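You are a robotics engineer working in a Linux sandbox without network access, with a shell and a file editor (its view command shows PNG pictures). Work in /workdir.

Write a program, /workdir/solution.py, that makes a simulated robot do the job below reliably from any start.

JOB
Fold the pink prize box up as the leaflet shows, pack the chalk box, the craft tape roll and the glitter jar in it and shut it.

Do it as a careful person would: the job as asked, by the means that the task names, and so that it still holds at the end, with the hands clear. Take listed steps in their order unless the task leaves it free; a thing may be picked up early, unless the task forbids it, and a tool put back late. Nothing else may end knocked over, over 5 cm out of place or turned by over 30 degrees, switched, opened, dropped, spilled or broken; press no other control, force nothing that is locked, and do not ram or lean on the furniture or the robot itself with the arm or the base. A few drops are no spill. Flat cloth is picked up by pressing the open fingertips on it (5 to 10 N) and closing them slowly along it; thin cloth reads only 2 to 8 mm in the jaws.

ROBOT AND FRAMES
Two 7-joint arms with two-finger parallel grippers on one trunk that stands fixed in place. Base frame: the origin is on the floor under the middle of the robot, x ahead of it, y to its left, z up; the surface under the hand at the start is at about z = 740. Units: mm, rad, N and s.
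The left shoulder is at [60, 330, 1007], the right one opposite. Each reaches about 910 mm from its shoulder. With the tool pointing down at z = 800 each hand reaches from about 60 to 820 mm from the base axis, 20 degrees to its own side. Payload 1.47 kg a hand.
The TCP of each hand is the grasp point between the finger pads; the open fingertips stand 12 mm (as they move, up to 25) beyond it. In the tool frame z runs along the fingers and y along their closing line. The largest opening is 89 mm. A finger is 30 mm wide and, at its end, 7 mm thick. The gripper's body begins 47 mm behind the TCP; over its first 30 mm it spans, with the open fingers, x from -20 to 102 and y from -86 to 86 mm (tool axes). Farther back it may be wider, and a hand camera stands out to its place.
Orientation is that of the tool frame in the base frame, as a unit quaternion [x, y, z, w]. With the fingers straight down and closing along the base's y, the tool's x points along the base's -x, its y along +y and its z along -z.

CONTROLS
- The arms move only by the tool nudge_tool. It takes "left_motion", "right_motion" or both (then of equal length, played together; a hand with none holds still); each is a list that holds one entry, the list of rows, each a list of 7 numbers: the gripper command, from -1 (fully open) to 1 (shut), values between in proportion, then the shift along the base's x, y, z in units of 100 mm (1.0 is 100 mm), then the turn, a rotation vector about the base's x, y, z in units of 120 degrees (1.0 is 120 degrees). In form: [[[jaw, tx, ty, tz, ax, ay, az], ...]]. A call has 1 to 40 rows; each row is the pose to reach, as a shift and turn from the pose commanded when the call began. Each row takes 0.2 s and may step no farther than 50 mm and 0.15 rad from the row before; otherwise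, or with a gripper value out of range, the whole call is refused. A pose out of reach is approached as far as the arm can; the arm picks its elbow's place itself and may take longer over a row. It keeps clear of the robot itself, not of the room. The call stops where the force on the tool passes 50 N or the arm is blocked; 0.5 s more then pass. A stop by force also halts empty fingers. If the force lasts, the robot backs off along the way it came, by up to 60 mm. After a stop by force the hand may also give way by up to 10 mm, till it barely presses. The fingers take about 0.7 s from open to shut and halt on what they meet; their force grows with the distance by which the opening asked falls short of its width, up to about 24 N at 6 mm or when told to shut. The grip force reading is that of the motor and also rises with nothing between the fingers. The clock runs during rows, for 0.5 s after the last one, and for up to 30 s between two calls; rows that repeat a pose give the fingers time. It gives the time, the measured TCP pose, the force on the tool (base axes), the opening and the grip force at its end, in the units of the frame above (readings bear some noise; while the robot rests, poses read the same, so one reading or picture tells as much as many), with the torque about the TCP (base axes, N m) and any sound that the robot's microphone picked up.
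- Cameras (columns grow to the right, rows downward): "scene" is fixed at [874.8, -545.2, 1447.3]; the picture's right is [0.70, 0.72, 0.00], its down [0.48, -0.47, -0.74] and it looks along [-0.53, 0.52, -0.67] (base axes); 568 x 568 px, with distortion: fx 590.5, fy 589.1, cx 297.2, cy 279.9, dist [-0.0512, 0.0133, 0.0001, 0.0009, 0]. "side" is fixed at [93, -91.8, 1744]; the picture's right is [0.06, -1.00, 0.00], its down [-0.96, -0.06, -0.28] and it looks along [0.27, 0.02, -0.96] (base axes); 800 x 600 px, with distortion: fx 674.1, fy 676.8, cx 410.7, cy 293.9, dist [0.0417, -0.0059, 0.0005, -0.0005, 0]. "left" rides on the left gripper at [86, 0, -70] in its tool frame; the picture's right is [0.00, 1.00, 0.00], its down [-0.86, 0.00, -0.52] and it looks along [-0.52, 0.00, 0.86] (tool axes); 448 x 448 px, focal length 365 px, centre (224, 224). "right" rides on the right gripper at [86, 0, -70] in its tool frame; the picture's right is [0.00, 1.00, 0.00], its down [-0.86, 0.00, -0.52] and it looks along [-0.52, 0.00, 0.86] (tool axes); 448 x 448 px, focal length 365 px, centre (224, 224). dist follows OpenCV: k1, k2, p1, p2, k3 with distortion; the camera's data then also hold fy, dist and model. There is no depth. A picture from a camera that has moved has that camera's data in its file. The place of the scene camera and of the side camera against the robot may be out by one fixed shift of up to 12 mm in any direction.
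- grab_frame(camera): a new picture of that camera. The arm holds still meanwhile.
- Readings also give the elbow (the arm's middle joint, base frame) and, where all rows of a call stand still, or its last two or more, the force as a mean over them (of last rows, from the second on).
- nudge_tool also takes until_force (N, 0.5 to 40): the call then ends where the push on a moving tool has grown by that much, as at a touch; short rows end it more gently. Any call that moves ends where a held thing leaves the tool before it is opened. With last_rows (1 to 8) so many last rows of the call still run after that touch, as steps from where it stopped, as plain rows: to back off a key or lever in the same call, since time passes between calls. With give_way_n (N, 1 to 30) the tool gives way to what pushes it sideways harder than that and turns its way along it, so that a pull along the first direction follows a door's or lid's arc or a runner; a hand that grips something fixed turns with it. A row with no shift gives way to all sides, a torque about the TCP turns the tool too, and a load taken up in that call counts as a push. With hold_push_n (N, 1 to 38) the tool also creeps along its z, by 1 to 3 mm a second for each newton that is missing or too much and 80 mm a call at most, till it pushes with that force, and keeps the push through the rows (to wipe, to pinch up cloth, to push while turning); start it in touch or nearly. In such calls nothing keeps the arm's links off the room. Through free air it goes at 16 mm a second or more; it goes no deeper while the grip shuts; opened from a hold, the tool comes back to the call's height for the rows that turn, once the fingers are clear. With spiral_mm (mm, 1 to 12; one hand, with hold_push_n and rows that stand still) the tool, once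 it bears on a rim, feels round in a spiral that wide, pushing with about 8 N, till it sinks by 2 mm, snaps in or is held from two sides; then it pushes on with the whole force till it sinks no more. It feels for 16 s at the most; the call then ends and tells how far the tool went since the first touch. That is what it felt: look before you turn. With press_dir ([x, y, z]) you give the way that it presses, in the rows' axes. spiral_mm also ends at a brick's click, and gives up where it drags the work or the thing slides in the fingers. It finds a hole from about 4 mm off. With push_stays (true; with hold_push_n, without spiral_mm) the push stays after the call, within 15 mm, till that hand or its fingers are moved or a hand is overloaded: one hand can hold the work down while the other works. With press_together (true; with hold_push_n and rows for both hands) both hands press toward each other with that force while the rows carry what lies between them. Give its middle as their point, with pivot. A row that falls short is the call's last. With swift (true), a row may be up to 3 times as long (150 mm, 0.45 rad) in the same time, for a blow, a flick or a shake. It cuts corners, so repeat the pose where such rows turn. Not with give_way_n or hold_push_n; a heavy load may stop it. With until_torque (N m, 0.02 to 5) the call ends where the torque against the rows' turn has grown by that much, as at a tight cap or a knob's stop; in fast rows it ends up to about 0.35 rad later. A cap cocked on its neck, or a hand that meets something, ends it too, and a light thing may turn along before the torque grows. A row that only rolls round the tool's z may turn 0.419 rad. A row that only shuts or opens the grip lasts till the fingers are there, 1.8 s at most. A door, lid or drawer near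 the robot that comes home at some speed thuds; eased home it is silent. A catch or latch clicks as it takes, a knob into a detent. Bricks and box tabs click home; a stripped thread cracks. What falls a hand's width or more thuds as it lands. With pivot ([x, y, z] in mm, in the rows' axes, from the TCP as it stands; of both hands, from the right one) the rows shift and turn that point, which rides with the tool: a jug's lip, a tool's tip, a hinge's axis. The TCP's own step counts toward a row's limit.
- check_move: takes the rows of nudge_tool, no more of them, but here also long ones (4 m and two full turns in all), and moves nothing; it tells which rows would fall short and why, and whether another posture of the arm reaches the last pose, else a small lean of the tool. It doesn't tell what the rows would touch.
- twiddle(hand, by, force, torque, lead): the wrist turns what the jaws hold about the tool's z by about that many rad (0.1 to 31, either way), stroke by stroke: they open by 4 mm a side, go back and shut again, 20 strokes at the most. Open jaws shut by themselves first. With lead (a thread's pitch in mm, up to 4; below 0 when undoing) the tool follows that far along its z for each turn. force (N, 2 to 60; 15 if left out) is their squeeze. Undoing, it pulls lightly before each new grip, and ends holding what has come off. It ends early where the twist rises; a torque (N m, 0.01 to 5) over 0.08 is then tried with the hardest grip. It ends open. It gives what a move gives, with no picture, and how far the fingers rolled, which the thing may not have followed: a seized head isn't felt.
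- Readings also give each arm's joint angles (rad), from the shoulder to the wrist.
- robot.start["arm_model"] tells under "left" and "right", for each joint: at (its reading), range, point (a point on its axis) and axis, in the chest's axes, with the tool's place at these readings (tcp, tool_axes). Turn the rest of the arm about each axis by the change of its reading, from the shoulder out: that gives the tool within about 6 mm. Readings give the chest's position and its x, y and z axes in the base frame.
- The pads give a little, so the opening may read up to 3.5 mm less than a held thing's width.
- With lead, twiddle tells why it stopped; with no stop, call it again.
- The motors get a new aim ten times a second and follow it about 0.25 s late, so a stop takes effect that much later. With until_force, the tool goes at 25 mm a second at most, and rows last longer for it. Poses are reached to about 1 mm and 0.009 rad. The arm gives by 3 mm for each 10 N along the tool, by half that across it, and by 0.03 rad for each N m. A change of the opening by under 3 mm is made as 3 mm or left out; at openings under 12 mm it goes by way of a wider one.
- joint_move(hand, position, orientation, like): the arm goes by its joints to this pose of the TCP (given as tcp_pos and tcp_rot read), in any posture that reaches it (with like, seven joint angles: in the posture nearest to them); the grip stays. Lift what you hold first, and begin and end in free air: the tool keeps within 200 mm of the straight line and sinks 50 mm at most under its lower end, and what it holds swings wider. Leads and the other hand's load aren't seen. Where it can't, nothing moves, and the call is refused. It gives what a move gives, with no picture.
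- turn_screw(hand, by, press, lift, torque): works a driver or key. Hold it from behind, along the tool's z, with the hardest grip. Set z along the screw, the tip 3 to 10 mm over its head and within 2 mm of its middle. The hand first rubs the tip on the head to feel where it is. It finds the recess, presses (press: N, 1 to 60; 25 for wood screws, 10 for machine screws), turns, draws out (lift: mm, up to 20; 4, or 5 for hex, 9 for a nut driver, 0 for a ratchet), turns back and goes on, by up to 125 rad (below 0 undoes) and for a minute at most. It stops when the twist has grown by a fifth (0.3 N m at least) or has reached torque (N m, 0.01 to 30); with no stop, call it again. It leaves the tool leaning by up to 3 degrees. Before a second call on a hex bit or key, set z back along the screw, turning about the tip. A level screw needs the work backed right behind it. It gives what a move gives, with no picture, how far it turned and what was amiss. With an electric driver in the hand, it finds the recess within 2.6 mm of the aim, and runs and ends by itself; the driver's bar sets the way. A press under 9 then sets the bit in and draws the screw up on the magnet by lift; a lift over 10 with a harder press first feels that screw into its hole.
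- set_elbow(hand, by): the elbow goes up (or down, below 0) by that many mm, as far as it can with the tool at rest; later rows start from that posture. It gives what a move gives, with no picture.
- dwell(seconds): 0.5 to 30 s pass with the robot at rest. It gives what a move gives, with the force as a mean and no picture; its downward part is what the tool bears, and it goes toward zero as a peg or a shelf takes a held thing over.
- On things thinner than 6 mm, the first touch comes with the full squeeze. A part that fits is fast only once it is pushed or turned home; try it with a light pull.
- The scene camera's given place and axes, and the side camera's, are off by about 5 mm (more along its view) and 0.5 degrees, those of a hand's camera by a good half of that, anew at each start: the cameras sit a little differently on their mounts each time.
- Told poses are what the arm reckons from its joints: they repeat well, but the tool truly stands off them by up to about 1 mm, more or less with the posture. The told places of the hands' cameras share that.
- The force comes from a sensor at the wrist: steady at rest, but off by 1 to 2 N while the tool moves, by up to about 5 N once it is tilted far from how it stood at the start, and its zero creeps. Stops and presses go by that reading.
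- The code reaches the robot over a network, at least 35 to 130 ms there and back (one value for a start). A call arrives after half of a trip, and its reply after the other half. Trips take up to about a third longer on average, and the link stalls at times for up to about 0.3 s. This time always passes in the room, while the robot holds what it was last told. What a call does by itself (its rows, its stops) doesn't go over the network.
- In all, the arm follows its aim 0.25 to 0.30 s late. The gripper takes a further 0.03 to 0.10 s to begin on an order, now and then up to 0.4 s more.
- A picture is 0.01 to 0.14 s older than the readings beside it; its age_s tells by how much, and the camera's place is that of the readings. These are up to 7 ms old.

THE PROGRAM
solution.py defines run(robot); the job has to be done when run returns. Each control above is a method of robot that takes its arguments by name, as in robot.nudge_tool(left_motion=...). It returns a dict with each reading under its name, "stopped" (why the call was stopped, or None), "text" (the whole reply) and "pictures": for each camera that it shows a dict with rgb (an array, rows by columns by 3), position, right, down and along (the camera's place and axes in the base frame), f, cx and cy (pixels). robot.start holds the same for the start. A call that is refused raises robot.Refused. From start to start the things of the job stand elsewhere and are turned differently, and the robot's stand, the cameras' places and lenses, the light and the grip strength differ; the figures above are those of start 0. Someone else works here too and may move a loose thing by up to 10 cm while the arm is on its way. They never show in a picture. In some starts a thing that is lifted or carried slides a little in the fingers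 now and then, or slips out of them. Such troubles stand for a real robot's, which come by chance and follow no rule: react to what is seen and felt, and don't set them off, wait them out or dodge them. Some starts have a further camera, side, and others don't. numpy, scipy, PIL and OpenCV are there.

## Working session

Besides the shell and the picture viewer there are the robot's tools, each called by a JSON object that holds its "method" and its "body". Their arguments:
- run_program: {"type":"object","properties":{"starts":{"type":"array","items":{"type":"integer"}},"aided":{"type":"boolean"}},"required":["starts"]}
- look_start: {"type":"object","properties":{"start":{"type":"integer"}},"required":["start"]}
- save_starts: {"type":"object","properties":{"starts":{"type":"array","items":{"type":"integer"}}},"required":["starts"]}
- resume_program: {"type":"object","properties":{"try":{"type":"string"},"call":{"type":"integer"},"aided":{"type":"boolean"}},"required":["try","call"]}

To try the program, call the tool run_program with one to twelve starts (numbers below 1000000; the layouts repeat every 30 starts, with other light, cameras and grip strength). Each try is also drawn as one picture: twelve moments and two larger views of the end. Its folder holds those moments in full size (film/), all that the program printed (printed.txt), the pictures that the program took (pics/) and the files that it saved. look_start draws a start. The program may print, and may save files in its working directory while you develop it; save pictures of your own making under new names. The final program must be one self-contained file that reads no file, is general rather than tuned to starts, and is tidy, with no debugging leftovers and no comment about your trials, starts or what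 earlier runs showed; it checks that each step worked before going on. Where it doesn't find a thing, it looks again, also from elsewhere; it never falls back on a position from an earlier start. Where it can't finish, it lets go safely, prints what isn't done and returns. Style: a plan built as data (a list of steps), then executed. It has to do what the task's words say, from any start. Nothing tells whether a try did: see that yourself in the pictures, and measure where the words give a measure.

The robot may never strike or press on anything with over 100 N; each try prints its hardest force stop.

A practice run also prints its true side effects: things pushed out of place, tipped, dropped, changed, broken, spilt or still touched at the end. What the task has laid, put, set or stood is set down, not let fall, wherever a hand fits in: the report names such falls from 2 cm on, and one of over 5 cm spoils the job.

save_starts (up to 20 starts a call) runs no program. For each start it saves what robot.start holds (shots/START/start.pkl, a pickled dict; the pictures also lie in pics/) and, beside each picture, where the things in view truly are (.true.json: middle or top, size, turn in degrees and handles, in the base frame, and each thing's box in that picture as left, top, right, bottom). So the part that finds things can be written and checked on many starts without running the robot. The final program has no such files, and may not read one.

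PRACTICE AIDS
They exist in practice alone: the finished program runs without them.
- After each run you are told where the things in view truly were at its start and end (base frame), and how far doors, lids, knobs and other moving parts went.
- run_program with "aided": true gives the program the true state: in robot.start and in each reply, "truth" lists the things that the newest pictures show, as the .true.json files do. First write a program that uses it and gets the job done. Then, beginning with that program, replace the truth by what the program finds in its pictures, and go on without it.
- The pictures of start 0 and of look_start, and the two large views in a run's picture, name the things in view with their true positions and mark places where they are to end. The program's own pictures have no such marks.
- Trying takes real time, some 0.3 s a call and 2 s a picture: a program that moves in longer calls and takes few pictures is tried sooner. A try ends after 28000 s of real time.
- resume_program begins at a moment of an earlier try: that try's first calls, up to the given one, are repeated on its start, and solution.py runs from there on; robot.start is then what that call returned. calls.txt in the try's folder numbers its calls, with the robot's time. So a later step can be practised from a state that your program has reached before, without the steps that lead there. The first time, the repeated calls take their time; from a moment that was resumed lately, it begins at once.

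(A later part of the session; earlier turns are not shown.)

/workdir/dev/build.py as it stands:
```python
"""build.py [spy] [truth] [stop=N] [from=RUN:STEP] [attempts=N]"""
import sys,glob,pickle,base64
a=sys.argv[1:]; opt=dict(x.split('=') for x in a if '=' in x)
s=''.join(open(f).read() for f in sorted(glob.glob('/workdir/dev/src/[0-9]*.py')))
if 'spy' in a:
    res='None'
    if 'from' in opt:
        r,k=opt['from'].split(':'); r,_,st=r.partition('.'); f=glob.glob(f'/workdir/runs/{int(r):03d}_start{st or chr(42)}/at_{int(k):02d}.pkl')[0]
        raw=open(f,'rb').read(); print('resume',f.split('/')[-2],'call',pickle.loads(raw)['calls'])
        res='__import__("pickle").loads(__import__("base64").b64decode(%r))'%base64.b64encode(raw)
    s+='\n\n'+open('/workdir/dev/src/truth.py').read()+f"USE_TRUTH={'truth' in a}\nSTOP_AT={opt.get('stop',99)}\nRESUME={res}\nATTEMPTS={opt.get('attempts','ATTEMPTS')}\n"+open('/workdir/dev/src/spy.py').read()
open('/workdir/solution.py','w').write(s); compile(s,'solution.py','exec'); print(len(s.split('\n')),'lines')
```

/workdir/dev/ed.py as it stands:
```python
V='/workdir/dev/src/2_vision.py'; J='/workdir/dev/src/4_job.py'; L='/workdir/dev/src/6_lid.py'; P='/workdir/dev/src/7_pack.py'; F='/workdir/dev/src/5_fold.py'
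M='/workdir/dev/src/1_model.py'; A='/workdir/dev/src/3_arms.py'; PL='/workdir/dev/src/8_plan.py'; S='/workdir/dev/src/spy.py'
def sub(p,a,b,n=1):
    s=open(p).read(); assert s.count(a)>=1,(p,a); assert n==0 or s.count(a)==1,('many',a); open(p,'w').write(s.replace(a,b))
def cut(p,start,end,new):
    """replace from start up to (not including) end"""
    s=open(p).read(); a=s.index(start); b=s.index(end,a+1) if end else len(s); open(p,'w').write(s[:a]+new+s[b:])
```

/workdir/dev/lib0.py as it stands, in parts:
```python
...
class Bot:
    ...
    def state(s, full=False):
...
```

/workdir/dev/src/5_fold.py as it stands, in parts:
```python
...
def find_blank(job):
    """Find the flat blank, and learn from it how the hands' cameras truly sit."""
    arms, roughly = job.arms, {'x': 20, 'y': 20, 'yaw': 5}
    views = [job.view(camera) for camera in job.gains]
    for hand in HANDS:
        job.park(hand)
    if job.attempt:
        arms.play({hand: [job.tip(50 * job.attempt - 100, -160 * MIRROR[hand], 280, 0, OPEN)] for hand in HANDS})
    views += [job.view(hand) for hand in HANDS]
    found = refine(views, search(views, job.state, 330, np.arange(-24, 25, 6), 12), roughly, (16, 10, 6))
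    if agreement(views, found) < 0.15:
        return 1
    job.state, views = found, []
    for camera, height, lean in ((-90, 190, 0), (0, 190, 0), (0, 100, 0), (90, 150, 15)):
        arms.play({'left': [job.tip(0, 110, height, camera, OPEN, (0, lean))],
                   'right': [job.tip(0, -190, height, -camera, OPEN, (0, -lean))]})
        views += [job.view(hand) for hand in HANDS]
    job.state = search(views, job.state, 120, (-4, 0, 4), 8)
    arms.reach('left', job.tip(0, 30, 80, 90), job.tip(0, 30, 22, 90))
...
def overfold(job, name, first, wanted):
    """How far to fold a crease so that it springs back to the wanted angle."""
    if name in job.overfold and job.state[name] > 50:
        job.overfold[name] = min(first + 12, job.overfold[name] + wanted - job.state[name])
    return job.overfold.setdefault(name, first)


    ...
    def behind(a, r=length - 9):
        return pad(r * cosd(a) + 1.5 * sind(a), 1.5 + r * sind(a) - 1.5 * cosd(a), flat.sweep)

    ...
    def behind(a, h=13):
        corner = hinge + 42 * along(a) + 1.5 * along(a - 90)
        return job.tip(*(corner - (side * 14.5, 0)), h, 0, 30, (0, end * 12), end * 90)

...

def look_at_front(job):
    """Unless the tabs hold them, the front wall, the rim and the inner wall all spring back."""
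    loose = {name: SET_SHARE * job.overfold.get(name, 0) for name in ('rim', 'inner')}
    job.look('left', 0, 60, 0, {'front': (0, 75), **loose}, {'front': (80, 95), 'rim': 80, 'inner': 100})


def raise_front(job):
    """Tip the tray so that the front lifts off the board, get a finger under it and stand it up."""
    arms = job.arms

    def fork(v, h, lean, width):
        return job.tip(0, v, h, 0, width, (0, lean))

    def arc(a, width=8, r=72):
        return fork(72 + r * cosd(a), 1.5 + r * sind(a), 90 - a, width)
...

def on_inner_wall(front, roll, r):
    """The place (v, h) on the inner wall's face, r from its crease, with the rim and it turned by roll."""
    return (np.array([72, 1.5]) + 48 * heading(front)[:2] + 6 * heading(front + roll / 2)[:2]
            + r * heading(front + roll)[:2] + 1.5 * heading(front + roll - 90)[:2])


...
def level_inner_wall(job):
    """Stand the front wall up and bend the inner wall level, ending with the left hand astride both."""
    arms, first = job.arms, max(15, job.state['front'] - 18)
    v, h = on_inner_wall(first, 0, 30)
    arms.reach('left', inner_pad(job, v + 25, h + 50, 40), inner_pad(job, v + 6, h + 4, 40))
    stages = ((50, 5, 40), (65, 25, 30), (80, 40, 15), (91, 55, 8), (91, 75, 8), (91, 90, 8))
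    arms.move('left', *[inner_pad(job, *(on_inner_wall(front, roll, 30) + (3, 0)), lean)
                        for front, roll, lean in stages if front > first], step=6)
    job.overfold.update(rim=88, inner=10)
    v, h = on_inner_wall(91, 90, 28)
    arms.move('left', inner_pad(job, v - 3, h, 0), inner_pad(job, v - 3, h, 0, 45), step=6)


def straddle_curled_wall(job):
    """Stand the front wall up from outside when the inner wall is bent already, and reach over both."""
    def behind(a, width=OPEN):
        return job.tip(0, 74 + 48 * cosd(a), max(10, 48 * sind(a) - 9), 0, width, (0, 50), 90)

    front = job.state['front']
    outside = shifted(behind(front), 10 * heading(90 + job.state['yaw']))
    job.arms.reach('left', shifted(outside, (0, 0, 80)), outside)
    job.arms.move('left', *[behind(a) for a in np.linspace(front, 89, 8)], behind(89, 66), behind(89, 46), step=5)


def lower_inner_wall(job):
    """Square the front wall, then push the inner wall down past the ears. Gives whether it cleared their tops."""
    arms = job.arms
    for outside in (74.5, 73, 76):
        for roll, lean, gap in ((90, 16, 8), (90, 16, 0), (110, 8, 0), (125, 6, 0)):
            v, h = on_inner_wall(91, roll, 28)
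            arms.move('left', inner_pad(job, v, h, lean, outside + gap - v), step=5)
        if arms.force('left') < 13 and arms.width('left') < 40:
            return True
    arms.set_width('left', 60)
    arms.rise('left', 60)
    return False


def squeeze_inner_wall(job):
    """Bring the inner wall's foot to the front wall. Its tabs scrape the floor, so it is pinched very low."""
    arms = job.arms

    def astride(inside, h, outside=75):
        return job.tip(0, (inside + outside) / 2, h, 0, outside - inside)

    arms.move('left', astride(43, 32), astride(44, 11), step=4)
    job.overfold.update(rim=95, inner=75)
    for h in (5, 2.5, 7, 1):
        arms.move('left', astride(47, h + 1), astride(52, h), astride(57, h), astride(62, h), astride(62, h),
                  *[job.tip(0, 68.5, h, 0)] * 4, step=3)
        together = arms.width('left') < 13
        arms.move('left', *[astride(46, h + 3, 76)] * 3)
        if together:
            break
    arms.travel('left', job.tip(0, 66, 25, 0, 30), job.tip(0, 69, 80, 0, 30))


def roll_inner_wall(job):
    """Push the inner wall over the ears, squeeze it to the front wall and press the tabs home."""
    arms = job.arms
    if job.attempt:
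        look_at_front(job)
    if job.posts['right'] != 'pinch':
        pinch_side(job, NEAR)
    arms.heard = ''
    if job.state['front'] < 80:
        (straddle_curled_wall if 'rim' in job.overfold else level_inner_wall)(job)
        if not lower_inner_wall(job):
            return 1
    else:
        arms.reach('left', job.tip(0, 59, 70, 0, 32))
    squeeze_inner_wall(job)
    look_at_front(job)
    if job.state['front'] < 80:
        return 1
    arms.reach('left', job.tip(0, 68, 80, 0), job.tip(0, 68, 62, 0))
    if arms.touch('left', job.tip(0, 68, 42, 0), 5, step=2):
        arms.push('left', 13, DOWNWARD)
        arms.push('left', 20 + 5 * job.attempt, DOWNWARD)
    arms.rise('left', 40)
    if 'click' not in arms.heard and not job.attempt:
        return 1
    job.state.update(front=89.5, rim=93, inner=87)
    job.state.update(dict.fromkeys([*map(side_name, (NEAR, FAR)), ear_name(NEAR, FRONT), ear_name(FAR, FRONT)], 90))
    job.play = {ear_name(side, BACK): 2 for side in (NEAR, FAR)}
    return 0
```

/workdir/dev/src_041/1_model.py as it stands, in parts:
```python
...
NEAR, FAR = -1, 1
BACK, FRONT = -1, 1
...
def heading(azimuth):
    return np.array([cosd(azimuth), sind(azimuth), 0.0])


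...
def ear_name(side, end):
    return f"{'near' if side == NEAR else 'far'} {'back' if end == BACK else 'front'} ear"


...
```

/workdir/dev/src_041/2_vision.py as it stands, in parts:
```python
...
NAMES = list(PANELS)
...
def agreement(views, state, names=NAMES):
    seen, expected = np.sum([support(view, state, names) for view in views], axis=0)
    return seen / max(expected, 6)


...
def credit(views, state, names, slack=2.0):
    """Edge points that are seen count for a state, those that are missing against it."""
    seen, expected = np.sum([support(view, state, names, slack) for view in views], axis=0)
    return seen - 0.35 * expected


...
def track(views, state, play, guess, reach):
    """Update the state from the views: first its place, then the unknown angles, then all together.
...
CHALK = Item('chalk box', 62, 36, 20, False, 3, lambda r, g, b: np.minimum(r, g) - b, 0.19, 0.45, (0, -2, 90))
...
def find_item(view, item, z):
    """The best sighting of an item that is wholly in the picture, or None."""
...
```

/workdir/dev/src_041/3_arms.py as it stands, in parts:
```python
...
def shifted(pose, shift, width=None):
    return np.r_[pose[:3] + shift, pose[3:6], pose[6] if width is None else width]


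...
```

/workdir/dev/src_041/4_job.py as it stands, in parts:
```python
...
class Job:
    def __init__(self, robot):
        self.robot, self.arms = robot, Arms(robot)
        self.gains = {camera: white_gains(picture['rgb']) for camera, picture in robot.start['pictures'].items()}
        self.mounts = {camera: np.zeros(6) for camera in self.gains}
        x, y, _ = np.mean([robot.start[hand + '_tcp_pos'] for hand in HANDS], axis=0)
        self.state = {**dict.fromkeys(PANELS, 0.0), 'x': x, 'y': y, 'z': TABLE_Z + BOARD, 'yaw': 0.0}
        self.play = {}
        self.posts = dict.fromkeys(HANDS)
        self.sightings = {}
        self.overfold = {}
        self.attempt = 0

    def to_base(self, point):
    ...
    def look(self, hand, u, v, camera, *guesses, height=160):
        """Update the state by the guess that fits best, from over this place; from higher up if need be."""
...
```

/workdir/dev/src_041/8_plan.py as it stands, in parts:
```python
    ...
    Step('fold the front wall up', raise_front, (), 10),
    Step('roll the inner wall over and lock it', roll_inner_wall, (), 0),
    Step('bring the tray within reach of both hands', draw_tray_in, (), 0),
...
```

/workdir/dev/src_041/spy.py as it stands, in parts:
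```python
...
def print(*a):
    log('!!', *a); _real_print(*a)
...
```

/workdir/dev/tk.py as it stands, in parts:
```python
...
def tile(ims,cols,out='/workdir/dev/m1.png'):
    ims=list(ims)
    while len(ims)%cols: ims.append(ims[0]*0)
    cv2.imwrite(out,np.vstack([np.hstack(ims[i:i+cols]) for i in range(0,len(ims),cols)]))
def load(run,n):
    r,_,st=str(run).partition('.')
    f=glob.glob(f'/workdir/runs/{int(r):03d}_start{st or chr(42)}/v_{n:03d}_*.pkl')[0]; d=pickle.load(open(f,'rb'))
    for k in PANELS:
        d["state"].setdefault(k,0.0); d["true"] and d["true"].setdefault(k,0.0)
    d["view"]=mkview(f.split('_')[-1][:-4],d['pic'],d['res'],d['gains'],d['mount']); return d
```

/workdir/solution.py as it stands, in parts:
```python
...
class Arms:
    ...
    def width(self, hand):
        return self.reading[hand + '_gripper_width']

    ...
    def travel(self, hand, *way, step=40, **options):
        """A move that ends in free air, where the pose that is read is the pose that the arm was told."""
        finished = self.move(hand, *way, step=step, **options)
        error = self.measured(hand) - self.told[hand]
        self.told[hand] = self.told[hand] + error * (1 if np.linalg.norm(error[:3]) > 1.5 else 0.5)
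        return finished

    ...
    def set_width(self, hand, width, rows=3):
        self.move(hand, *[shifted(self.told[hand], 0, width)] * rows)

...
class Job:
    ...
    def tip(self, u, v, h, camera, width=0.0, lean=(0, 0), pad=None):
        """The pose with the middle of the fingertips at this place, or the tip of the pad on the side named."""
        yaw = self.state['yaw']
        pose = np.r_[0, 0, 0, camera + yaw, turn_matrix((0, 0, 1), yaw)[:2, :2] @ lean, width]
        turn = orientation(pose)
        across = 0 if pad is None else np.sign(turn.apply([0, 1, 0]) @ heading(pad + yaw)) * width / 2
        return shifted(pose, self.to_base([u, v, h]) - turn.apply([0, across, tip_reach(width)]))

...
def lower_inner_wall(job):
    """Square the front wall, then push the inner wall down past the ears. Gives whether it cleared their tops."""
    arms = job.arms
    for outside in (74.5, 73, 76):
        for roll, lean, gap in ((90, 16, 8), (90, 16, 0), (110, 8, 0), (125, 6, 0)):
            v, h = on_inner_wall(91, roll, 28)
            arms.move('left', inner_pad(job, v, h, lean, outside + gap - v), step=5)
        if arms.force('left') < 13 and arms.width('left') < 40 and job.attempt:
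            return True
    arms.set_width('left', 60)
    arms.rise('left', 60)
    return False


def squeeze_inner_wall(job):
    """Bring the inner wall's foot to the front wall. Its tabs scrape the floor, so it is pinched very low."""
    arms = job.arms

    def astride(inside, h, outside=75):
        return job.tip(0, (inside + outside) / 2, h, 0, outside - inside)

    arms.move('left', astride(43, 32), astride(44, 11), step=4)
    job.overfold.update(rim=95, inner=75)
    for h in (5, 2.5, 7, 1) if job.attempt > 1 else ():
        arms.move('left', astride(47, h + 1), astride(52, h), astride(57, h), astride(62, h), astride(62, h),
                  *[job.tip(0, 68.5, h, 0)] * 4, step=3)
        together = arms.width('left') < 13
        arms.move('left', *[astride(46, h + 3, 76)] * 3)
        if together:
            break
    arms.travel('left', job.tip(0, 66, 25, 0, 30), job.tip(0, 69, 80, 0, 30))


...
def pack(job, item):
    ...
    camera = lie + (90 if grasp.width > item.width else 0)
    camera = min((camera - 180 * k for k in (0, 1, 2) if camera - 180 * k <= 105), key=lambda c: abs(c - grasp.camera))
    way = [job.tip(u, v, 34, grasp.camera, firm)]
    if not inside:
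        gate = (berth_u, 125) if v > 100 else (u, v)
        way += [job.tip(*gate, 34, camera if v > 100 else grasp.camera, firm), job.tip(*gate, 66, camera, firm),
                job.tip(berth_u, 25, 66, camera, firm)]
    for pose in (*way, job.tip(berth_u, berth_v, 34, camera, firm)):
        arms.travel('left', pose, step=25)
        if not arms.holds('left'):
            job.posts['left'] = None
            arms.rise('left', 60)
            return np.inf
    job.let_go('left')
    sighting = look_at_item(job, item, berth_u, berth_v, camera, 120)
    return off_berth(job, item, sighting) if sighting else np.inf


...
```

```bash
cd /workdir/dev; python3 - <<'E'
from ed import *
cut(F,'def look_at_front','def raise_front','')
sub(F,'''    if job.attempt:
        look_at_front(job)
    else:
        job.look('left', 0, 75, 0)
    if job.state['front'] < 35:''','''    job.look('left', 0, 75, 0, {'front': (0, 95)} if job.attempt else {})
    if job.state['front'] < 35:''')
sub(F,'def on_inner_wall','''def look_at_front(job):
    """Unless the tabs hold them, the front wall, the rim and the inner wall all spring back."""
    curls = ((55, 2), (57, 22), (57, 42)) if job.curled else ((0, 0), (25, 4))
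    loose = [{'front': (20, 60), 'rim': rim, 'inner': inner} for rim, inner in curls]
    job.look('left', 0, 60, 0, *loose, {'front': (85, 92), 'rim': 80, 'inner': 100})


def on_inner_wall''')
sub(F,"    job.overfold.update(rim=88, inner=10)\n","    job.curled = True\n")
sub(F,"    job.overfold.update(rim=95, inner=75)\n","")
sub(F,"'rim' in job.overfold","job.curled")
sub(F,"    front = job.state['front']\n    outside = shifted(behind(front), 10 * heading(90 + job.state['yaw']))","    front = min(50, job.state['front'])\n    outside = shifted(behind(front), 10 * heading(90 + job.state['yaw']))")
sub(F,"    arms.heard = ''\n","")
sub(F,"""    if 'click' not in arms.heard and not job.attempt:
        return 1
""","")
sub(F,"""    job.play = {ear_name(side, BACK): 2 for side in (NEAR, FAR)}
    return 0
""","""    job.play = {ear_name(side, BACK): 2 for side in (NEAR, FAR)}
    return 0 if 'click' in arms.heard else 1
""")
sub(F,"""        if not lower_inner_wall(job):
            return 1""","""        if not lower_inner_wall(job):
            return np.inf""")
sub(F,"""    if job.state['front'] < 80:
        return 1""","""    if job.state['front'] < 80:
        return np.inf""")
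sub(PL,"roll_inner_wall, (), 0)","roll_inner_wall, (), 1)")
sub(J,"        self.overfold = {}\n","        self.overfold = {}\n        self.curled = False\n")
E
sed -n '/^def roll_inner_wall/,$p' src/5_fold.py
cat > fr.py <<'E'
from tk import *
G=[{'front':(20,60),'rim':a,'inner':b} for a,b in ((55, 2), (57, 22), (57, 42))]+[{'front': (85, 92), 'rim': 80, 'inner': 100}]
L=[('41.36',187),('41.36',207),('41.36',209),('45',183),('45',215),('45',229),('46',184),('46',196),('46',198),('46',216),('46',230),('47',185),('47',195),('41.52',180),('39.21',182),('39.26',191)]
for run,n in L:
    d=load(run,n); v=d['view']; T=d['true']; t=time.time()
    sts=[track([v],d['state'],d['play'],g,24) for g in G]; fits=[agreement([v],s) for s in sts]; k=int(np.argmax(fits)); s=sts[k]
    print(run,n,[round(T[k]) for k in('front','rim','inner')],k,'F%.0f'%s['front'],'e%.1f,%.1f'%(s['x']-T['x'],s['y']-T['y']),*['%.2f'%f for f in fits],*['%.0f'%credit([v],s,NAMES) for s in sts])
E
python3 fr.py
```

```text
def roll_inner_wall(job):
    """Push the inner wall over the ears, squeeze it to the front wall and press the tabs home."""
    arms = job.arms
    if job.attempt:
        look_at_front(job)
    if job.posts['right'] != 'pinch':
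        pinch_side(job, NEAR)
    if job.state['front'] < 80:
        (straddle_curled_wall if job.curled else level_inner_wall)(job)
        if not lower_inner_wall(job):
            return np.inf
    else:
        arms.reach('left', job.tip(0, 59, 70, 0, 32))
    squeeze_inner_wall(job)
    look_at_front(job)
    if job.state['front'] < 80:
        return np.inf
    arms.reach('left', job.tip(0, 68, 80, 0), job.tip(0, 68, 62, 0))
    if arms.touch('left', job.tip(0, 68, 42, 0), 5, step=2):
        arms.push('left', 13, DOWNWARD)
        arms.push('left', 20 + 5 * job.attempt, DOWNWARD)
    arms.rise('left', 40)
    job.state.update(front=89.5, rim=93, inner=87)
    job.state.update(dict.fromkeys([*map(side_name, (NEAR, FAR)), ear_name(NEAR, FRONT), ear_name(FAR, FRONT)], 90))
    job.play = {ear_name(side, BACK): 2 for side in (NEAR, FAR)}
    return 0 if 'click' in arms.heard else 1


41.36 187 [52, 46, 14] 0 F54 e-0.2,1.5 0.86 0.73 0.67 0.28 83 46 34 -6
41.36 207 [52, 57, 36] 2 F55 e-0.5,1.0 0.45 0.60 0.70 0.39 16 37 40 3
41.36 209 [52, 57, 36] 2 F49 e-2.0,-1.8 0.45 0.58 0.89 0.13 16 28 58 -16
45 183 [52, 55, 1] 0 F51 e-0.3,-0.2 0.89 0.79 0.73 0.35 97 72 40 0
45 215 [51, 35, 60] 2 F48 e-1.0,0.8 0.48 0.59 0.81 0.37 16 41 41 1
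45 229 [90, 72, 107] 3 F88 e0.1,-0.9 0.21 0.19 0.25 0.84 -15 -18 -10 29
46 184 [52, 55, 1] 0 F51 e-0.5,-0.2 0.88 0.78 0.72 0.55 93 71 39 12
46 196 [52, 57, 23] 1 F53 e-0.2,0.7 0.70 0.91 0.67 0.70 65 82 37 23
46 198 [52, 57, 23] 1 F53 e-0.5,0.6 0.67 0.90 0.65 0.52 59 79 35 12
46 216 [52, 51, 39] 2 F55 e0.3,1.4 0.41 0.53 0.74 0.37 7 29 42 1
46 230 [90, 80, 99] 3 F93 e0.3,3.3 0.34 0.18 0.29 0.87 -1 -22 -6 30
47 185 [52, 56, 2] 0 F53 e-0.0,0.2 0.90 0.79 0.68 0.57 106 73 38 13
47 195 [52, 57, 22] 1 F53 e-0.2,0.5 0.72 0.91 0.69 0.75 68 84 39 25
41.52 180 [90, 79, 100] 3 F88 e-2.1,-3.0 0.22 0.20 0.35 0.85 -19 -28 -0 34
39.21 182 [90, 79, 100] 3 F91 e0.1,-0.8 0.21 0.19 0.27 0.85 -16 -19 -7 30
39.26 191 [90, 80, 99] 3 F89 e-1.2,-0.7 0.25 0.25 0.34 0.85 -18 -19 -1 42
```

```bash
cd /workdir; python3 dev/build.py spy attempts=4 from=44.36:8 stop=9; python3 - <<'E'
s=open('/workdir/solution.py').read()
s=s.replace("arms.width('left') < 40:","arms.width('left') < 40 and job.attempt:")
s=s.replace("    for h in (5, 2.5, 7, 1):","    for h in (5, 2.5, 7, 1) if job.attempt > 1 else ():")
s=s.replace("return 0 if 'click' in arms.heard else 1","return 0 if 'click' in arms.heard and job.attempt > 2 else 1")
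open('/workdir/solution.py','w').write(s)
E
```

```text
resume 044_start36 call 165
1606 lines
```

{"method": "resume_program", "body": {"try": "044_start36", "call": 165, "aided": true}}

```text
start 36: the program ran to its end; ended at 463 s after 64 calls; force stops 0; side effects: prize right side is still touched; picture: runs/048_start36/film.png
truly, at the start (base frame, mm): pink prize box middle [410.0, -93.0, 749.0], turned -180.0 degrees; chalk box middle [462.0, 210.0, 758.0], turned 153.0 degrees; pink prize box inside top [410.0, -95.0, 751.0], turned -180.0 degrees; craft tape roll middle [275.0, 74.0, 758.0], turned -143.0 degrees; glitter jar middle [571.0, 183.0, 760.0], turned -80.0 degrees; pink prize box back wall middle [410.0, -189.0, 749.0], turned to -0.0 degrees (shut 90.0, open 0.0); pink prize box left back ear middle [521.0, -188.0, 749.0], turned to 0.0 degrees (shut 90.0, open 0.0); project board middle [410.0, -105.0, 744.0], turned -90.0 degrees; pink prize box lid middle [410.0, -279.0, 749.0], turned to 0.0 degrees (shut 90.0, open 0.0); pink prize box inner wall middle [410.0, 57.0, 749.0], turned to 0.0 degrees (shut 90.0, open 0.0); pink prize box right back ear middle [300.0, -188.0, 749.0], turned to 0.0 degrees (shut 90.0, open 0.0); pink prize box left side middle [521.0, -93.0, 749.0], turned to 0.0 degrees (shut 90.0, open 0.0); pink prize box left lid wing middle [510.0, -282.0, 749.0], turned to 0.0 degrees (shut 90.0, open 0.0); pink prize box wall top middle [410.0, 30.0, 749.0], turned to -0.0 degrees (shut 90.0, open 0.0); pink prize box right side middle [299.0, -93.0, 749.0], turned to 0.0 degrees (shut 90.0, open 0.0); pink prize box right lid wing middle [310.0, -282.0, 749.0], turned to 0.0 degrees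 (shut 90.0, open 0.0)
truly, at the end (base frame, mm): pink prize box middle [420.0, -98.0, 750.0], turned -179.0 degrees; chalk box middle [465.0, 209.0, 758.0], turned 153.0 degrees; pink prize box inside top [420.0, -100.0, 751.0], turned -179.0 degrees; craft tape roll middle [277.0, 73.0, 758.0], turned -143.0 degrees; glitter jar middle [574.0, 182.0, 760.0], turned -81.0 degrees; pink prize box right side middle [334.0, -100.0, 774.0], turned to 89.8 degrees (shut 90.0, open 0.0); pink prize box wall top middle [419.0, -30.0, 797.0], turned to 93.8 degrees (shut 90.0, open 0.0); pink prize box right back ear middle [362.0, -169.0, 774.0], turned to 87.8 degrees (shut 90.0, open 0.0); pink prize box front wall middle [419.0, -27.0, 774.0], turned to 89.4 degrees (shut 90.0, open 0.0); pink prize box inner wall middle [419.0, -34.0, 773.0], turned to 85.4 degrees (shut 90.0, open 0.0); pink prize box left front ear middle [476.0, -29.0, 773.0], turned to 89.6 degrees (shut 90.0, open 0.0); pink prize box right front ear middle [362.0, -31.0, 774.0], turned to 89.6 degrees (shut 90.0, open 0.0); project board middle [412.0, -106.0, 744.0], turned -90.0 degrees; pink prize box back wall middle [422.0, -194.0, 750.0], turned to -0.1 degrees (shut 90.0, open 0.0); pink prize box left side middle [506.0, -97.0, 774.0], turned to 90.3 degrees (shut 90.0, open 0.0); pink prize box left back ear middle [481.0, -166.0, 773.0], turned to 88.3 degrees (shut 90.0, open 0.0)
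truly, parts that move: pink prize box back wall turns from 90 (shut) to 0 (open) degrees: -0 at the start, -0.2 to 0.1 on the way, -0.1 at the end; pink prize box left back ear turns from 90 (shut) to 0 (open) degrees: 0 at the start, 0 to 88.3 on the way, 88.3 at the end; pink prize box lid turns from 90 (shut) to 0 (open) degrees: 0 at the start, 0 to 0 on the way, 0 at the end; pink prize box inner wall turns from 90 (shut) to 0 (open) degrees: 0 at the start, 0 to 109.4 on the way, 85.4 at the end; pink prize box right back ear turns from 90 (shut) to 0 (open) degrees: 0 at the start, 0 to 87.8 on the way, 87.8 at the end; pink prize box left side turns from 90 (shut) to 0 (open) degrees: 0 at the start, 0 to 90.3 on the way, 90.3 at the end; pink prize box left lid wing turns from 90 (shut) to 0 (open) degrees: 0 at the start, 0 to 0 on the way, 0 at the end; pink prize box wall top turns from 90 (shut) to 0 (open) degrees: -0 at the start, -0 to 98 on the way, 93.8 at the end
```

```bash
cd /workdir; cut -c1-130 runs/048_start36/log.txt | tail -n +29
```

```text
#191 roll_inne:1068 lower_inn:1033 l(0.1,57.6,39.6) F(-0,-1,4) w33 | T=97 I=13 ~=420,-98,1.0 stopped in row 2 (left hand): the hel
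#192 roll_inne:1068 lower_inn:1033 l(0.2,57.5,37.3) F(-2,0,6) w33 | T=98 I=17 ~=420,-99,1.0
#193 roll_inne:1072 squeeze_i:1048 l(1.2,59.2,11.4) F(0,-2,4) w30 | F=89 I=55
#194 roll_inne:1072 squeeze_i:1056 l(0.3,69.4,78.8) F(0,0,-0) w30 | F=52 T=57 I=25 fF=89 fN=89 ~=420,-98,1.0
#195 _spy_look:1564 look:672 l(-0.3,60.2,159.6) F(0,0,0) w89 | fN=88
   look#196 err(0.3,0.5,0.3) a0.76 bF=91/88 F=53/52 I=22/25 fF=92/89
   -> miss inf
== 8 roll the inner wall over and lock it try 2 call 196 t=403
#197 _spy_look:1564 look:672 l(-0.3,60.3,159.4) F(0,0,0) w89 | 
   look#198 err(0.3,0.7,0.3) a0.77 bF=91/88 F=53/52 I=22/25 fF=92/89
#199 roll_inne:1067 straddle_:1023 l(-0.6,85.8,61.5) F(1,0,-1) w89 | 
#200 roll_inne:1067 straddle_:1024 l(0.1,60.6,56.8) F(1,2,-1) w46 | F=82 fN=89 ~=420,-99,1.0
#201 roll_inne:1068 lower_inn:1033 l(0.4,60.0,48.8) F(-0,1,0) w44 | F=78 T=70 I=29 ~=421,-99,1.0
#202 roll_inne:1068 lower_inn:1033 l(0.3,56.5,49.3) F(0,2,-1) w34 | F=87 T=64 I=28 fF=90 fN=90 ~=421,-99,0.5
#203 roll_inne:1068 lower_inn:1033 l(0.3,56.8,42.3) F(0,1,2) w34 | F=88 T=78 I=31 ~=420,-99,1.0
#204 roll_inne:1068 lower_inn:1033 l(0.6,58.8,35.6) F(-1,0,3) w31 | F=86 T=88 I=35 fF=89 fN=89
#205 roll_inne:1072 squeeze_i:1048 l(1.3,58.1,13.6) F(0,-1,4) w31 | F=89 T=97 I=52 fF=90 fN=90 ~=420,-98,1.0
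#206 roll_inne:1072 squeeze_i:1050 l(0.9,68.3,8.7) F(-2,3,8) w9 g23 | F=90 T=71 I=109 ~=420,-98,1.5
#207 roll_inne:1072 squeeze_i:1053 l(0.6,61.3,8.1) F(0,0,-0) w30 | T=80 I=99 ~=420,-98,1.0
#208 roll_inne:1072 squeeze_i:1056 l(0.3,69.3,80.5) F(0,0,-0) w30 | T=81 heard: click, click
#209 _spy_look:1564 look:672 l(0.7,60.4,159.9) F(0,0,-0) w89 | 
   look#210 err(-0.1,1.0,0.4) a0.86 bF=91/88 F=90/90 fF=92/90
#211 roll_inne:1076 l(-0.5,67.8,62.1) F(0,0,0) w0 g23 | 
#212 roll_inne:1077 touch:590 l(0.1,68.3,51.6) F(0,0,2) w0 g22 | 
#213 roll_inne:1078 push:594 l(0.1,67.0,50.6) F(-4,4,13) w0 g22 | F=91 T=83 I=96
#214 roll_inne:1079 push:594 l(0.1,66.5,49.5) F(-10,9,31) w0 g22 | T=93 I=86 fF=91 fN=91 ch=465,209,758,t0
#215 roll_inne:1080 rise:583 l(-0.2,67.9,74.0) F(0,-0,0) w0 g23 | F=89 fF=90 fN=90 gl=574,182,760,t0
   -> miss 1.0
== 8 roll the inner wall over and lock it try 3 call 215 t=438
#216 _spy_look:1564 look:672 l(-0.0,60.4,160.0) F(-0,0,-0) w89 | 
   look#217 err(0.4,1.2,0.3) a0.86 bF=91/88 F=90/89 T=80/93 I=100/86
#218 roll_inne:1071 l(0.3,58.8,70.1) F(0,0,0) w32 | 
#219 roll_inne:1072 squeeze_i:1048 l(0.1,59.5,10.7) F(0,0,0) w32 | 
#220 roll_inne:1072 squeeze_i:1050 l(-0.2,67.3,5.2) F(-1,-1,2) w9 g28 | F=90 I=88
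#221 roll_inne:1072 squeeze_i:1053 l(-0.2,61.4,8.5) F(0,-0,0) w30 | F=89 T=92 I=87
#222 roll_inne:1072 squeeze_i:1056 l(-0.4,69.0,80.1) F(-0,0,1) w30 | 
#223 _spy_look:1564 look:672 l(-0.5,59.8,159.5) F(0,0,0) w89 | 
   look#224 err(0.4,1.8,0.3) a0.87 bF=91/88 F=90/89 T=80/92 I=100/87
#225 roll_inne:1076 l(-0.2,68.1,62.1) F(-0,-0,0) w0 g22 | 
#226 roll_inne:1077 touch:590 l(0.9,68.1,50.3) F(0,1,1) w0 g22 | 
#227 roll_inne:1078 push:594 l(1.0,67.0,50.1) F(-3,3,13) w0 g22 | F=91
#228 roll_inne:1079 push:594 l(1.0,66.7,49.7) F(-12,11,35) w0 g22 | T=94 I=85 fF=91 fN=91
#229 roll_inne:1080 rise:583 l(0.0,67.8,71.2) F(-0,0,0) w0 g22 | F=89 fF=90 fN=90
   -> miss 0.0
END  229 calls 6 pics
```

```bash
cd /workdir; cp -r dev/src dev/src_048; python3 dev/sq.py 37 39 41 | cut -c1-260
```

```text
start10 a>0.83 e<2.6 1.0@25:minf 18.0@367:m-4.6 <367 OK>
start11 a>0.85 e<2.9 1.0@26:minf 18.0@370:m-4.0 <370 OK>
start15 a>0.59 e<2.6 1.0@27:minf 1.1@40:minf 17.0@364:minf 18.0@393:m-4.3 <393 OK>
start18 a>0.85 e<3.0 18.0@358:m-3.6 <358 OK>
start5 a>0.76 e<2.8 1.0@26:minf 18.0@370:m-6.2 <370 OK>
start9 a>0.76 e<3.1 18.0@362:m77.7 18.1@389:m67.7 18.2@413:m67.6 <18.2@413 Not done: shut the lid>
start0 a>0.8 e<2.1 16.0@330:minf 18.0@381:m-3.1 <381 OK>
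start1 a>0.85 e<1.8 15.0@308:minf 18.0@373:m-5.6 <373 OK>
start12 a>0.83 e<3.0 17.0@346:minf 18.0@376:m-5.4 <376 OK>
start16 a>0.76 e<2.3 18.0@359:m-7.6 <359 OK>
start19 a>0.8 e<1.9 {#262 passed its limit} <12.0@249 fold the far wing in: a hand met something> 12.1@271:minf 12.2@286:minf <12.2@286 Not done: fold the far wing in; fold the flap in; set the box on it>
start2 a>0.84 e<2.5 17.0@343:minf 18.0@373:m-7.4 <373 OK>
start21 a>0.79 e<2.4 18.0@369:m-2.7 <369 OK>
start23 a>0.82 e<2.8 18.0@356:m-6.7 <356 OK>
start26 a>0.7 e<3.5 2.0@55:m1.3 16.0@336:minf 18.0@382:m-3.0 <382 OK>
start28 a>0.83 e<2.7 17.0@345:minf {#359 thud} 17.1@357:minf 17.2@386:minf <17.2@386 Not done: pack the glitter jar; shut the lid>
start4 a>0.8 e<4.2 17.0@346:minf 18.0@378:m-7.1 <378 OK>
start7 a>0.73 e<2.2 18.0@365:m-6.9 <365 OK>
start33 a>0.84 e<3.7 18.0@360:m-9.2 <360 OK>
start36 a>0.61 e<11.1 {#175 passed its limit} <8.0@169 roll the inner wall over and lock it: a hand met something> 8.1@185:m1.0 17.0@385:minf 18.0@414:m-7.9 <414 OK>
start38 a>0.79 e<3.7 18.0@363:m-6.9 <363 OK>
start43 a>0.74 e<3.5 18.0@362:m-16.0 <362 OK>
start44 a>0.84 e<3.4 18.0@365:m-9.3 <365 OK>
start47 a>0.78 e<3.7 18.0@359:m-6.5 <359 OK>
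start50 a>0.86 e<4.7 12.0@249:m0.8 15.0@322:minf 18.0@386:m-9.0 <386 OK>
start52 a>0.85 e<3.0 17.0@343:minf 18.0@373:m-7.4 <373 OK>
start54 a>0.78 e<2.6 18.0@364:m-7.6 <364 OK>
start55 a>0.75 e<2.6 18.0@363:m-9.3 <363 OK>
start57 a>0.77 e<2.8 18.0@361:m-18.3 <361 OK>
start59 a>0.81 e<3.1 15.0@307:minf 18.0@387:m-9.3 <387 OK>
```

```bash
cd /workdir
cat > dev/inj_drop.py <<'E'
import sys
s=open('/workdir/solution.py').read()
where=dict(zip(('chalk box','craft tape roll','glitter jar'),map(int,sys.argv[1:4])))
a="""        arms.travel('left', pose, step=25)
"""
assert a in s
s=s.replace(a,a+f"""        if not job.attempt and len(way) > 2 and pose is way[2]:
            arms.travel('left', job.tip(berth_u, {where}[item.name], 66, camera, firm), step=25)
            arms.set_width('left', firm + 14)
            arms.set_width('left', firm)
""")
open('/workdir/solution.py','w').write(s)
E
python3 dev/build.py spy attempts=4 from=41.38:15; python3 dev/inj_drop.py 70 120 30
```

```text
resume 041_start38 call 309
1606 lines
```

{"method": "resume_program", "body": {"try": "041_start38", "call": 309, "aided": true}}

```text
start 38: the program ran to its end; ended at 792 s after 101 calls; force stops 0; side effects: chalk box was let fall 3 cm into its place; picture: runs/049_start38/film.png
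truly, at the start (base frame, mm): pink prize box middle [403.0, -157.0, 749.0], turned -180.0 degrees; chalk box middle [478.0, 74.0, 758.0], turned 98.0 degrees; pink prize box inside top [403.0, -159.0, 751.0], turned -180.0 degrees; craft tape roll middle [247.0, 32.0, 758.0], turned -98.0 degrees; glitter jar middle [552.0, 128.0, 760.0], turned -54.0 degrees; pink prize box left lid wing middle [504.0, -346.0, 749.0], turned to 0.0 degrees (shut 90.0, open 0.0); pink prize box left back ear middle [514.0, -252.0, 749.0], turned to 0.0 degrees (shut 90.0, open 0.0); pink prize box lid middle [404.0, -343.0, 749.0], turned to 0.0 degrees (shut 90.0, open 0.0); pink prize box back wall middle [403.0, -253.0, 749.0], turned to -0.0 degrees (shut 90.0, open 0.0); pink prize box left side middle [514.0, -157.0, 749.0], turned to 0.0 degrees (shut 90.0, open 0.0); pink prize box lid flap middle [404.0, -429.0, 749.0], turned to 0.0 degrees (shut 90.0, open 0.0); project board middle [403.0, -169.0, 744.0], turned -90.0 degrees; pink prize box right lid wing middle [304.0, -347.0, 749.0], turned to 0.0 degrees (shut 90.0, open 0.0); pink prize box right back ear middle [293.0, -253.0, 749.0], turned to 0.0 degrees (shut 90.0, open 0.0); pink prize box inner wall middle [402.0, -7.0, 749.0], turned to 0.0 degrees (shut 90.0, open 0.0); pink prize box wall top middle [402.0, -34.0, 749.0], turned to -0.0 degrees (shut 90.0, open 0.0)
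truly, at the end (base frame, mm): pink prize box middle [442.0, -89.0, 749.0], turned -179.0 degrees; chalk box middle [444.0, 1.0, 779.0], turned -146.0 degrees; pink prize box inside top [442.0, -91.0, 751.0], turned -179.0 degrees; craft tape roll middle [250.0, 30.0, 758.0], turned -99.0 degrees; glitter jar middle [555.0, 126.0, 760.0], turned -55.0 degrees; pink prize box lid flap middle [446.0, -293.0, 888.0], turned to 60.3 degrees (shut 90.0, open 0.0); pink prize box left lid wing middle [527.0, -236.0, 840.0], turned to 90.5 degrees (shut 90.0, open 0.0); pink prize box lid middle [445.0, -247.0, 825.0], turned to 0.0 degrees (shut 90.0, open 0.0); pink prize box wall top middle [441.0, -21.0, 798.0], turned to 86.3 degrees (shut 90.0, open 0.0); pink prize box right lid wing middle [364.0, -239.0, 840.0], turned to 92.2 degrees (shut 90.0, open 0.0); pink prize box left front ear middle [499.0, -20.0, 774.0], turned to 89.6 degrees (shut 90.0, open 0.0); pink prize box front wall middle [441.0, -17.0, 774.0], turned to 89.4 degrees (shut 90.0, open 0.0); pink prize box inner wall middle [441.0, -24.0, 774.0], turned to 92.8 degrees (shut 90.0, open 0.0); pink prize box right front ear middle [383.0, -22.0, 774.0], turned to 89.6 degrees (shut 90.0, open 0.0); pink prize box left side middle [529.0, -87.0, 774.0], turned to 89.0 degrees (shut 90.0, open 0.0); pink prize box back wall middle [444.0, -179.0, 765.0], turned to 41.1 degrees (shut 90.0, open 0.0)
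truly, parts that move: pink prize box left lid wing turns from 90 (shut) to 0 (open) degrees: 0 at the start, 0 to 155.5 on the way, 90.5 at the end; pink prize box left back ear turns from 90 (shut) to 0 (open) degrees: 0 at the start, -26.2 to 148 on the way, 86.7 at the end; pink prize box lid turns from 90 (shut) to 0 (open) degrees: 0 at the start, -3.1 to 11 on the way, 0 at the end; pink prize box back wall turns from 90 (shut) to 0 (open) degrees: -0 at the start, -1.1 to 90.5 on the way, 41.1 at the end; pink prize box left side turns from 90 (shut) to 0 (open) degrees: 0 at the start, 0 to 145.5 on the way, 89 at the end; pink prize box lid flap turns from 90 (shut) to 0 (open) degrees: 0 at the start, 0 to 105.2 on the way, 60.3 at the end; pink prize box right lid wing turns from 90 (shut) to 0 (open) degrees: 0 at the start, 0 to 154.2 on the way, 92.2 at the end; pink prize box right back ear turns from 90 (shut) to 0 (open) degrees: 0 at the start, -27.9 to 147.8 on the way, 86.9 at the end
pack the chalk box: the chalk box is nowhere to be seen
pack the chalk box: the chalk box is nowhere to be seen
pack the chalk box: the chalk box is nowhere to be seen
Not done: pack the chalk box; pack the craft tape roll; pack the glitter jar; shut the lid
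```

```bash
cd /workdir; grep -E "^==|miss|!!|ch=|cr=|gl=|thud|END" runs/049_start38/log.txt | cut -c1-170
```

```text
== 15 pack the chalk box try 0 call 309 t=646
#310 pack:1355 park:726 r(56.2,-356.1,218.9) F(1,-0,-1) w50 | B=41 bF=87 bN=87 SF=89 SN=90 wF=91 wN=92 F=89 flap=60 T=86 I=93 fF=90 fN=90 ~=442,-89,1.0 ch=481,73,758,t0 c
#317 pack:1370 set_width:586 l(40.1,160.7,0.9) F(0,0,-0) w36 g19 | ch=482,74,758,t0
#318 pack:1385 l(40.0,159.9,34.5) F(0,0,-0) w36 g20 | ch=482,73,792,t0
#319 pack:1385 l(-0.0,125.7,33.8) F(-0,0,-0) w36 g19 | ch=443,38,791,t0
#320 pack:1385 l(-0.1,124.8,66.2) F(0,0,-0) w36 g19 | ch=443,38,824,t0
#321 pack:1387 l(-0.2,69.6,66.5) F(0,0,-0) w36 g19 | ch=444,-17,824,t0
#322 pack:1388 set_width:586 l(-0.4,69.8,67.4) F(0,0,0) w47 | ch=444,1,779,t90
   -> miss inf
== 15 pack the chalk box try 1 call 324 t=667
!! pack the chalk box: the chalk box is nowhere to be seen
== 15 pack the chalk box try 2 call 355 t=712
!! pack the chalk box: the chalk box is nowhere to be seen
== 15 pack the chalk box try 3 call 385 t=754
!! pack the chalk box: the chalk box is nowhere to be seen
!! Not done: pack the chalk box; pack the craft tape roll; pack the glitter jar; shut the lid
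END  410 calls 37 pics
```

```bash
cd /workdir/dev; ls ../runs/049_start38/v_3[2-5]*; python3 - <<'E'
from tk import *
import os
fs=sorted(glob.glob('/workdir/runs/049_start38/v_3[2-5]*'))[:9]
ims=[]
for f in fs:
    n=int(os.path.basename(f)[2:5]); d=load('49',n); v=d['view']
    s=find_item(v,CHALK,748); print(n,s)
    ims.append(cv2.resize(np.ascontiguousarray(v.rgb[:,:,::-1]),None,fx=0.75,fy=0.75))
tile(ims[:6],3)
E
```

```text
../runs/049_start38/v_327_left.pkl
../runs/049_start38/v_329_left.pkl
../runs/049_start38/v_331_left.pkl
../runs/049_start38/v_333_left.pkl
../runs/049_start38/v_335_left.pkl
../runs/049_start38/v_337_left.pkl
../runs/049_start38/v_339_left.pkl
../runs/049_start38/v_341_left.pkl
../runs/049_start38/v_343_left.pkl
../runs/049_start38/v_345_left.pkl
../runs/049_start38/v_347_left.pkl
../runs/049_start38/v_353_left.pkl
../runs/049_start38/v_355_right.pkl
../runs/049_start38/v_358_left.pkl
327 None
329 None
331 None
333 None
335 None
337 None
339 None
341 None
343 None
```

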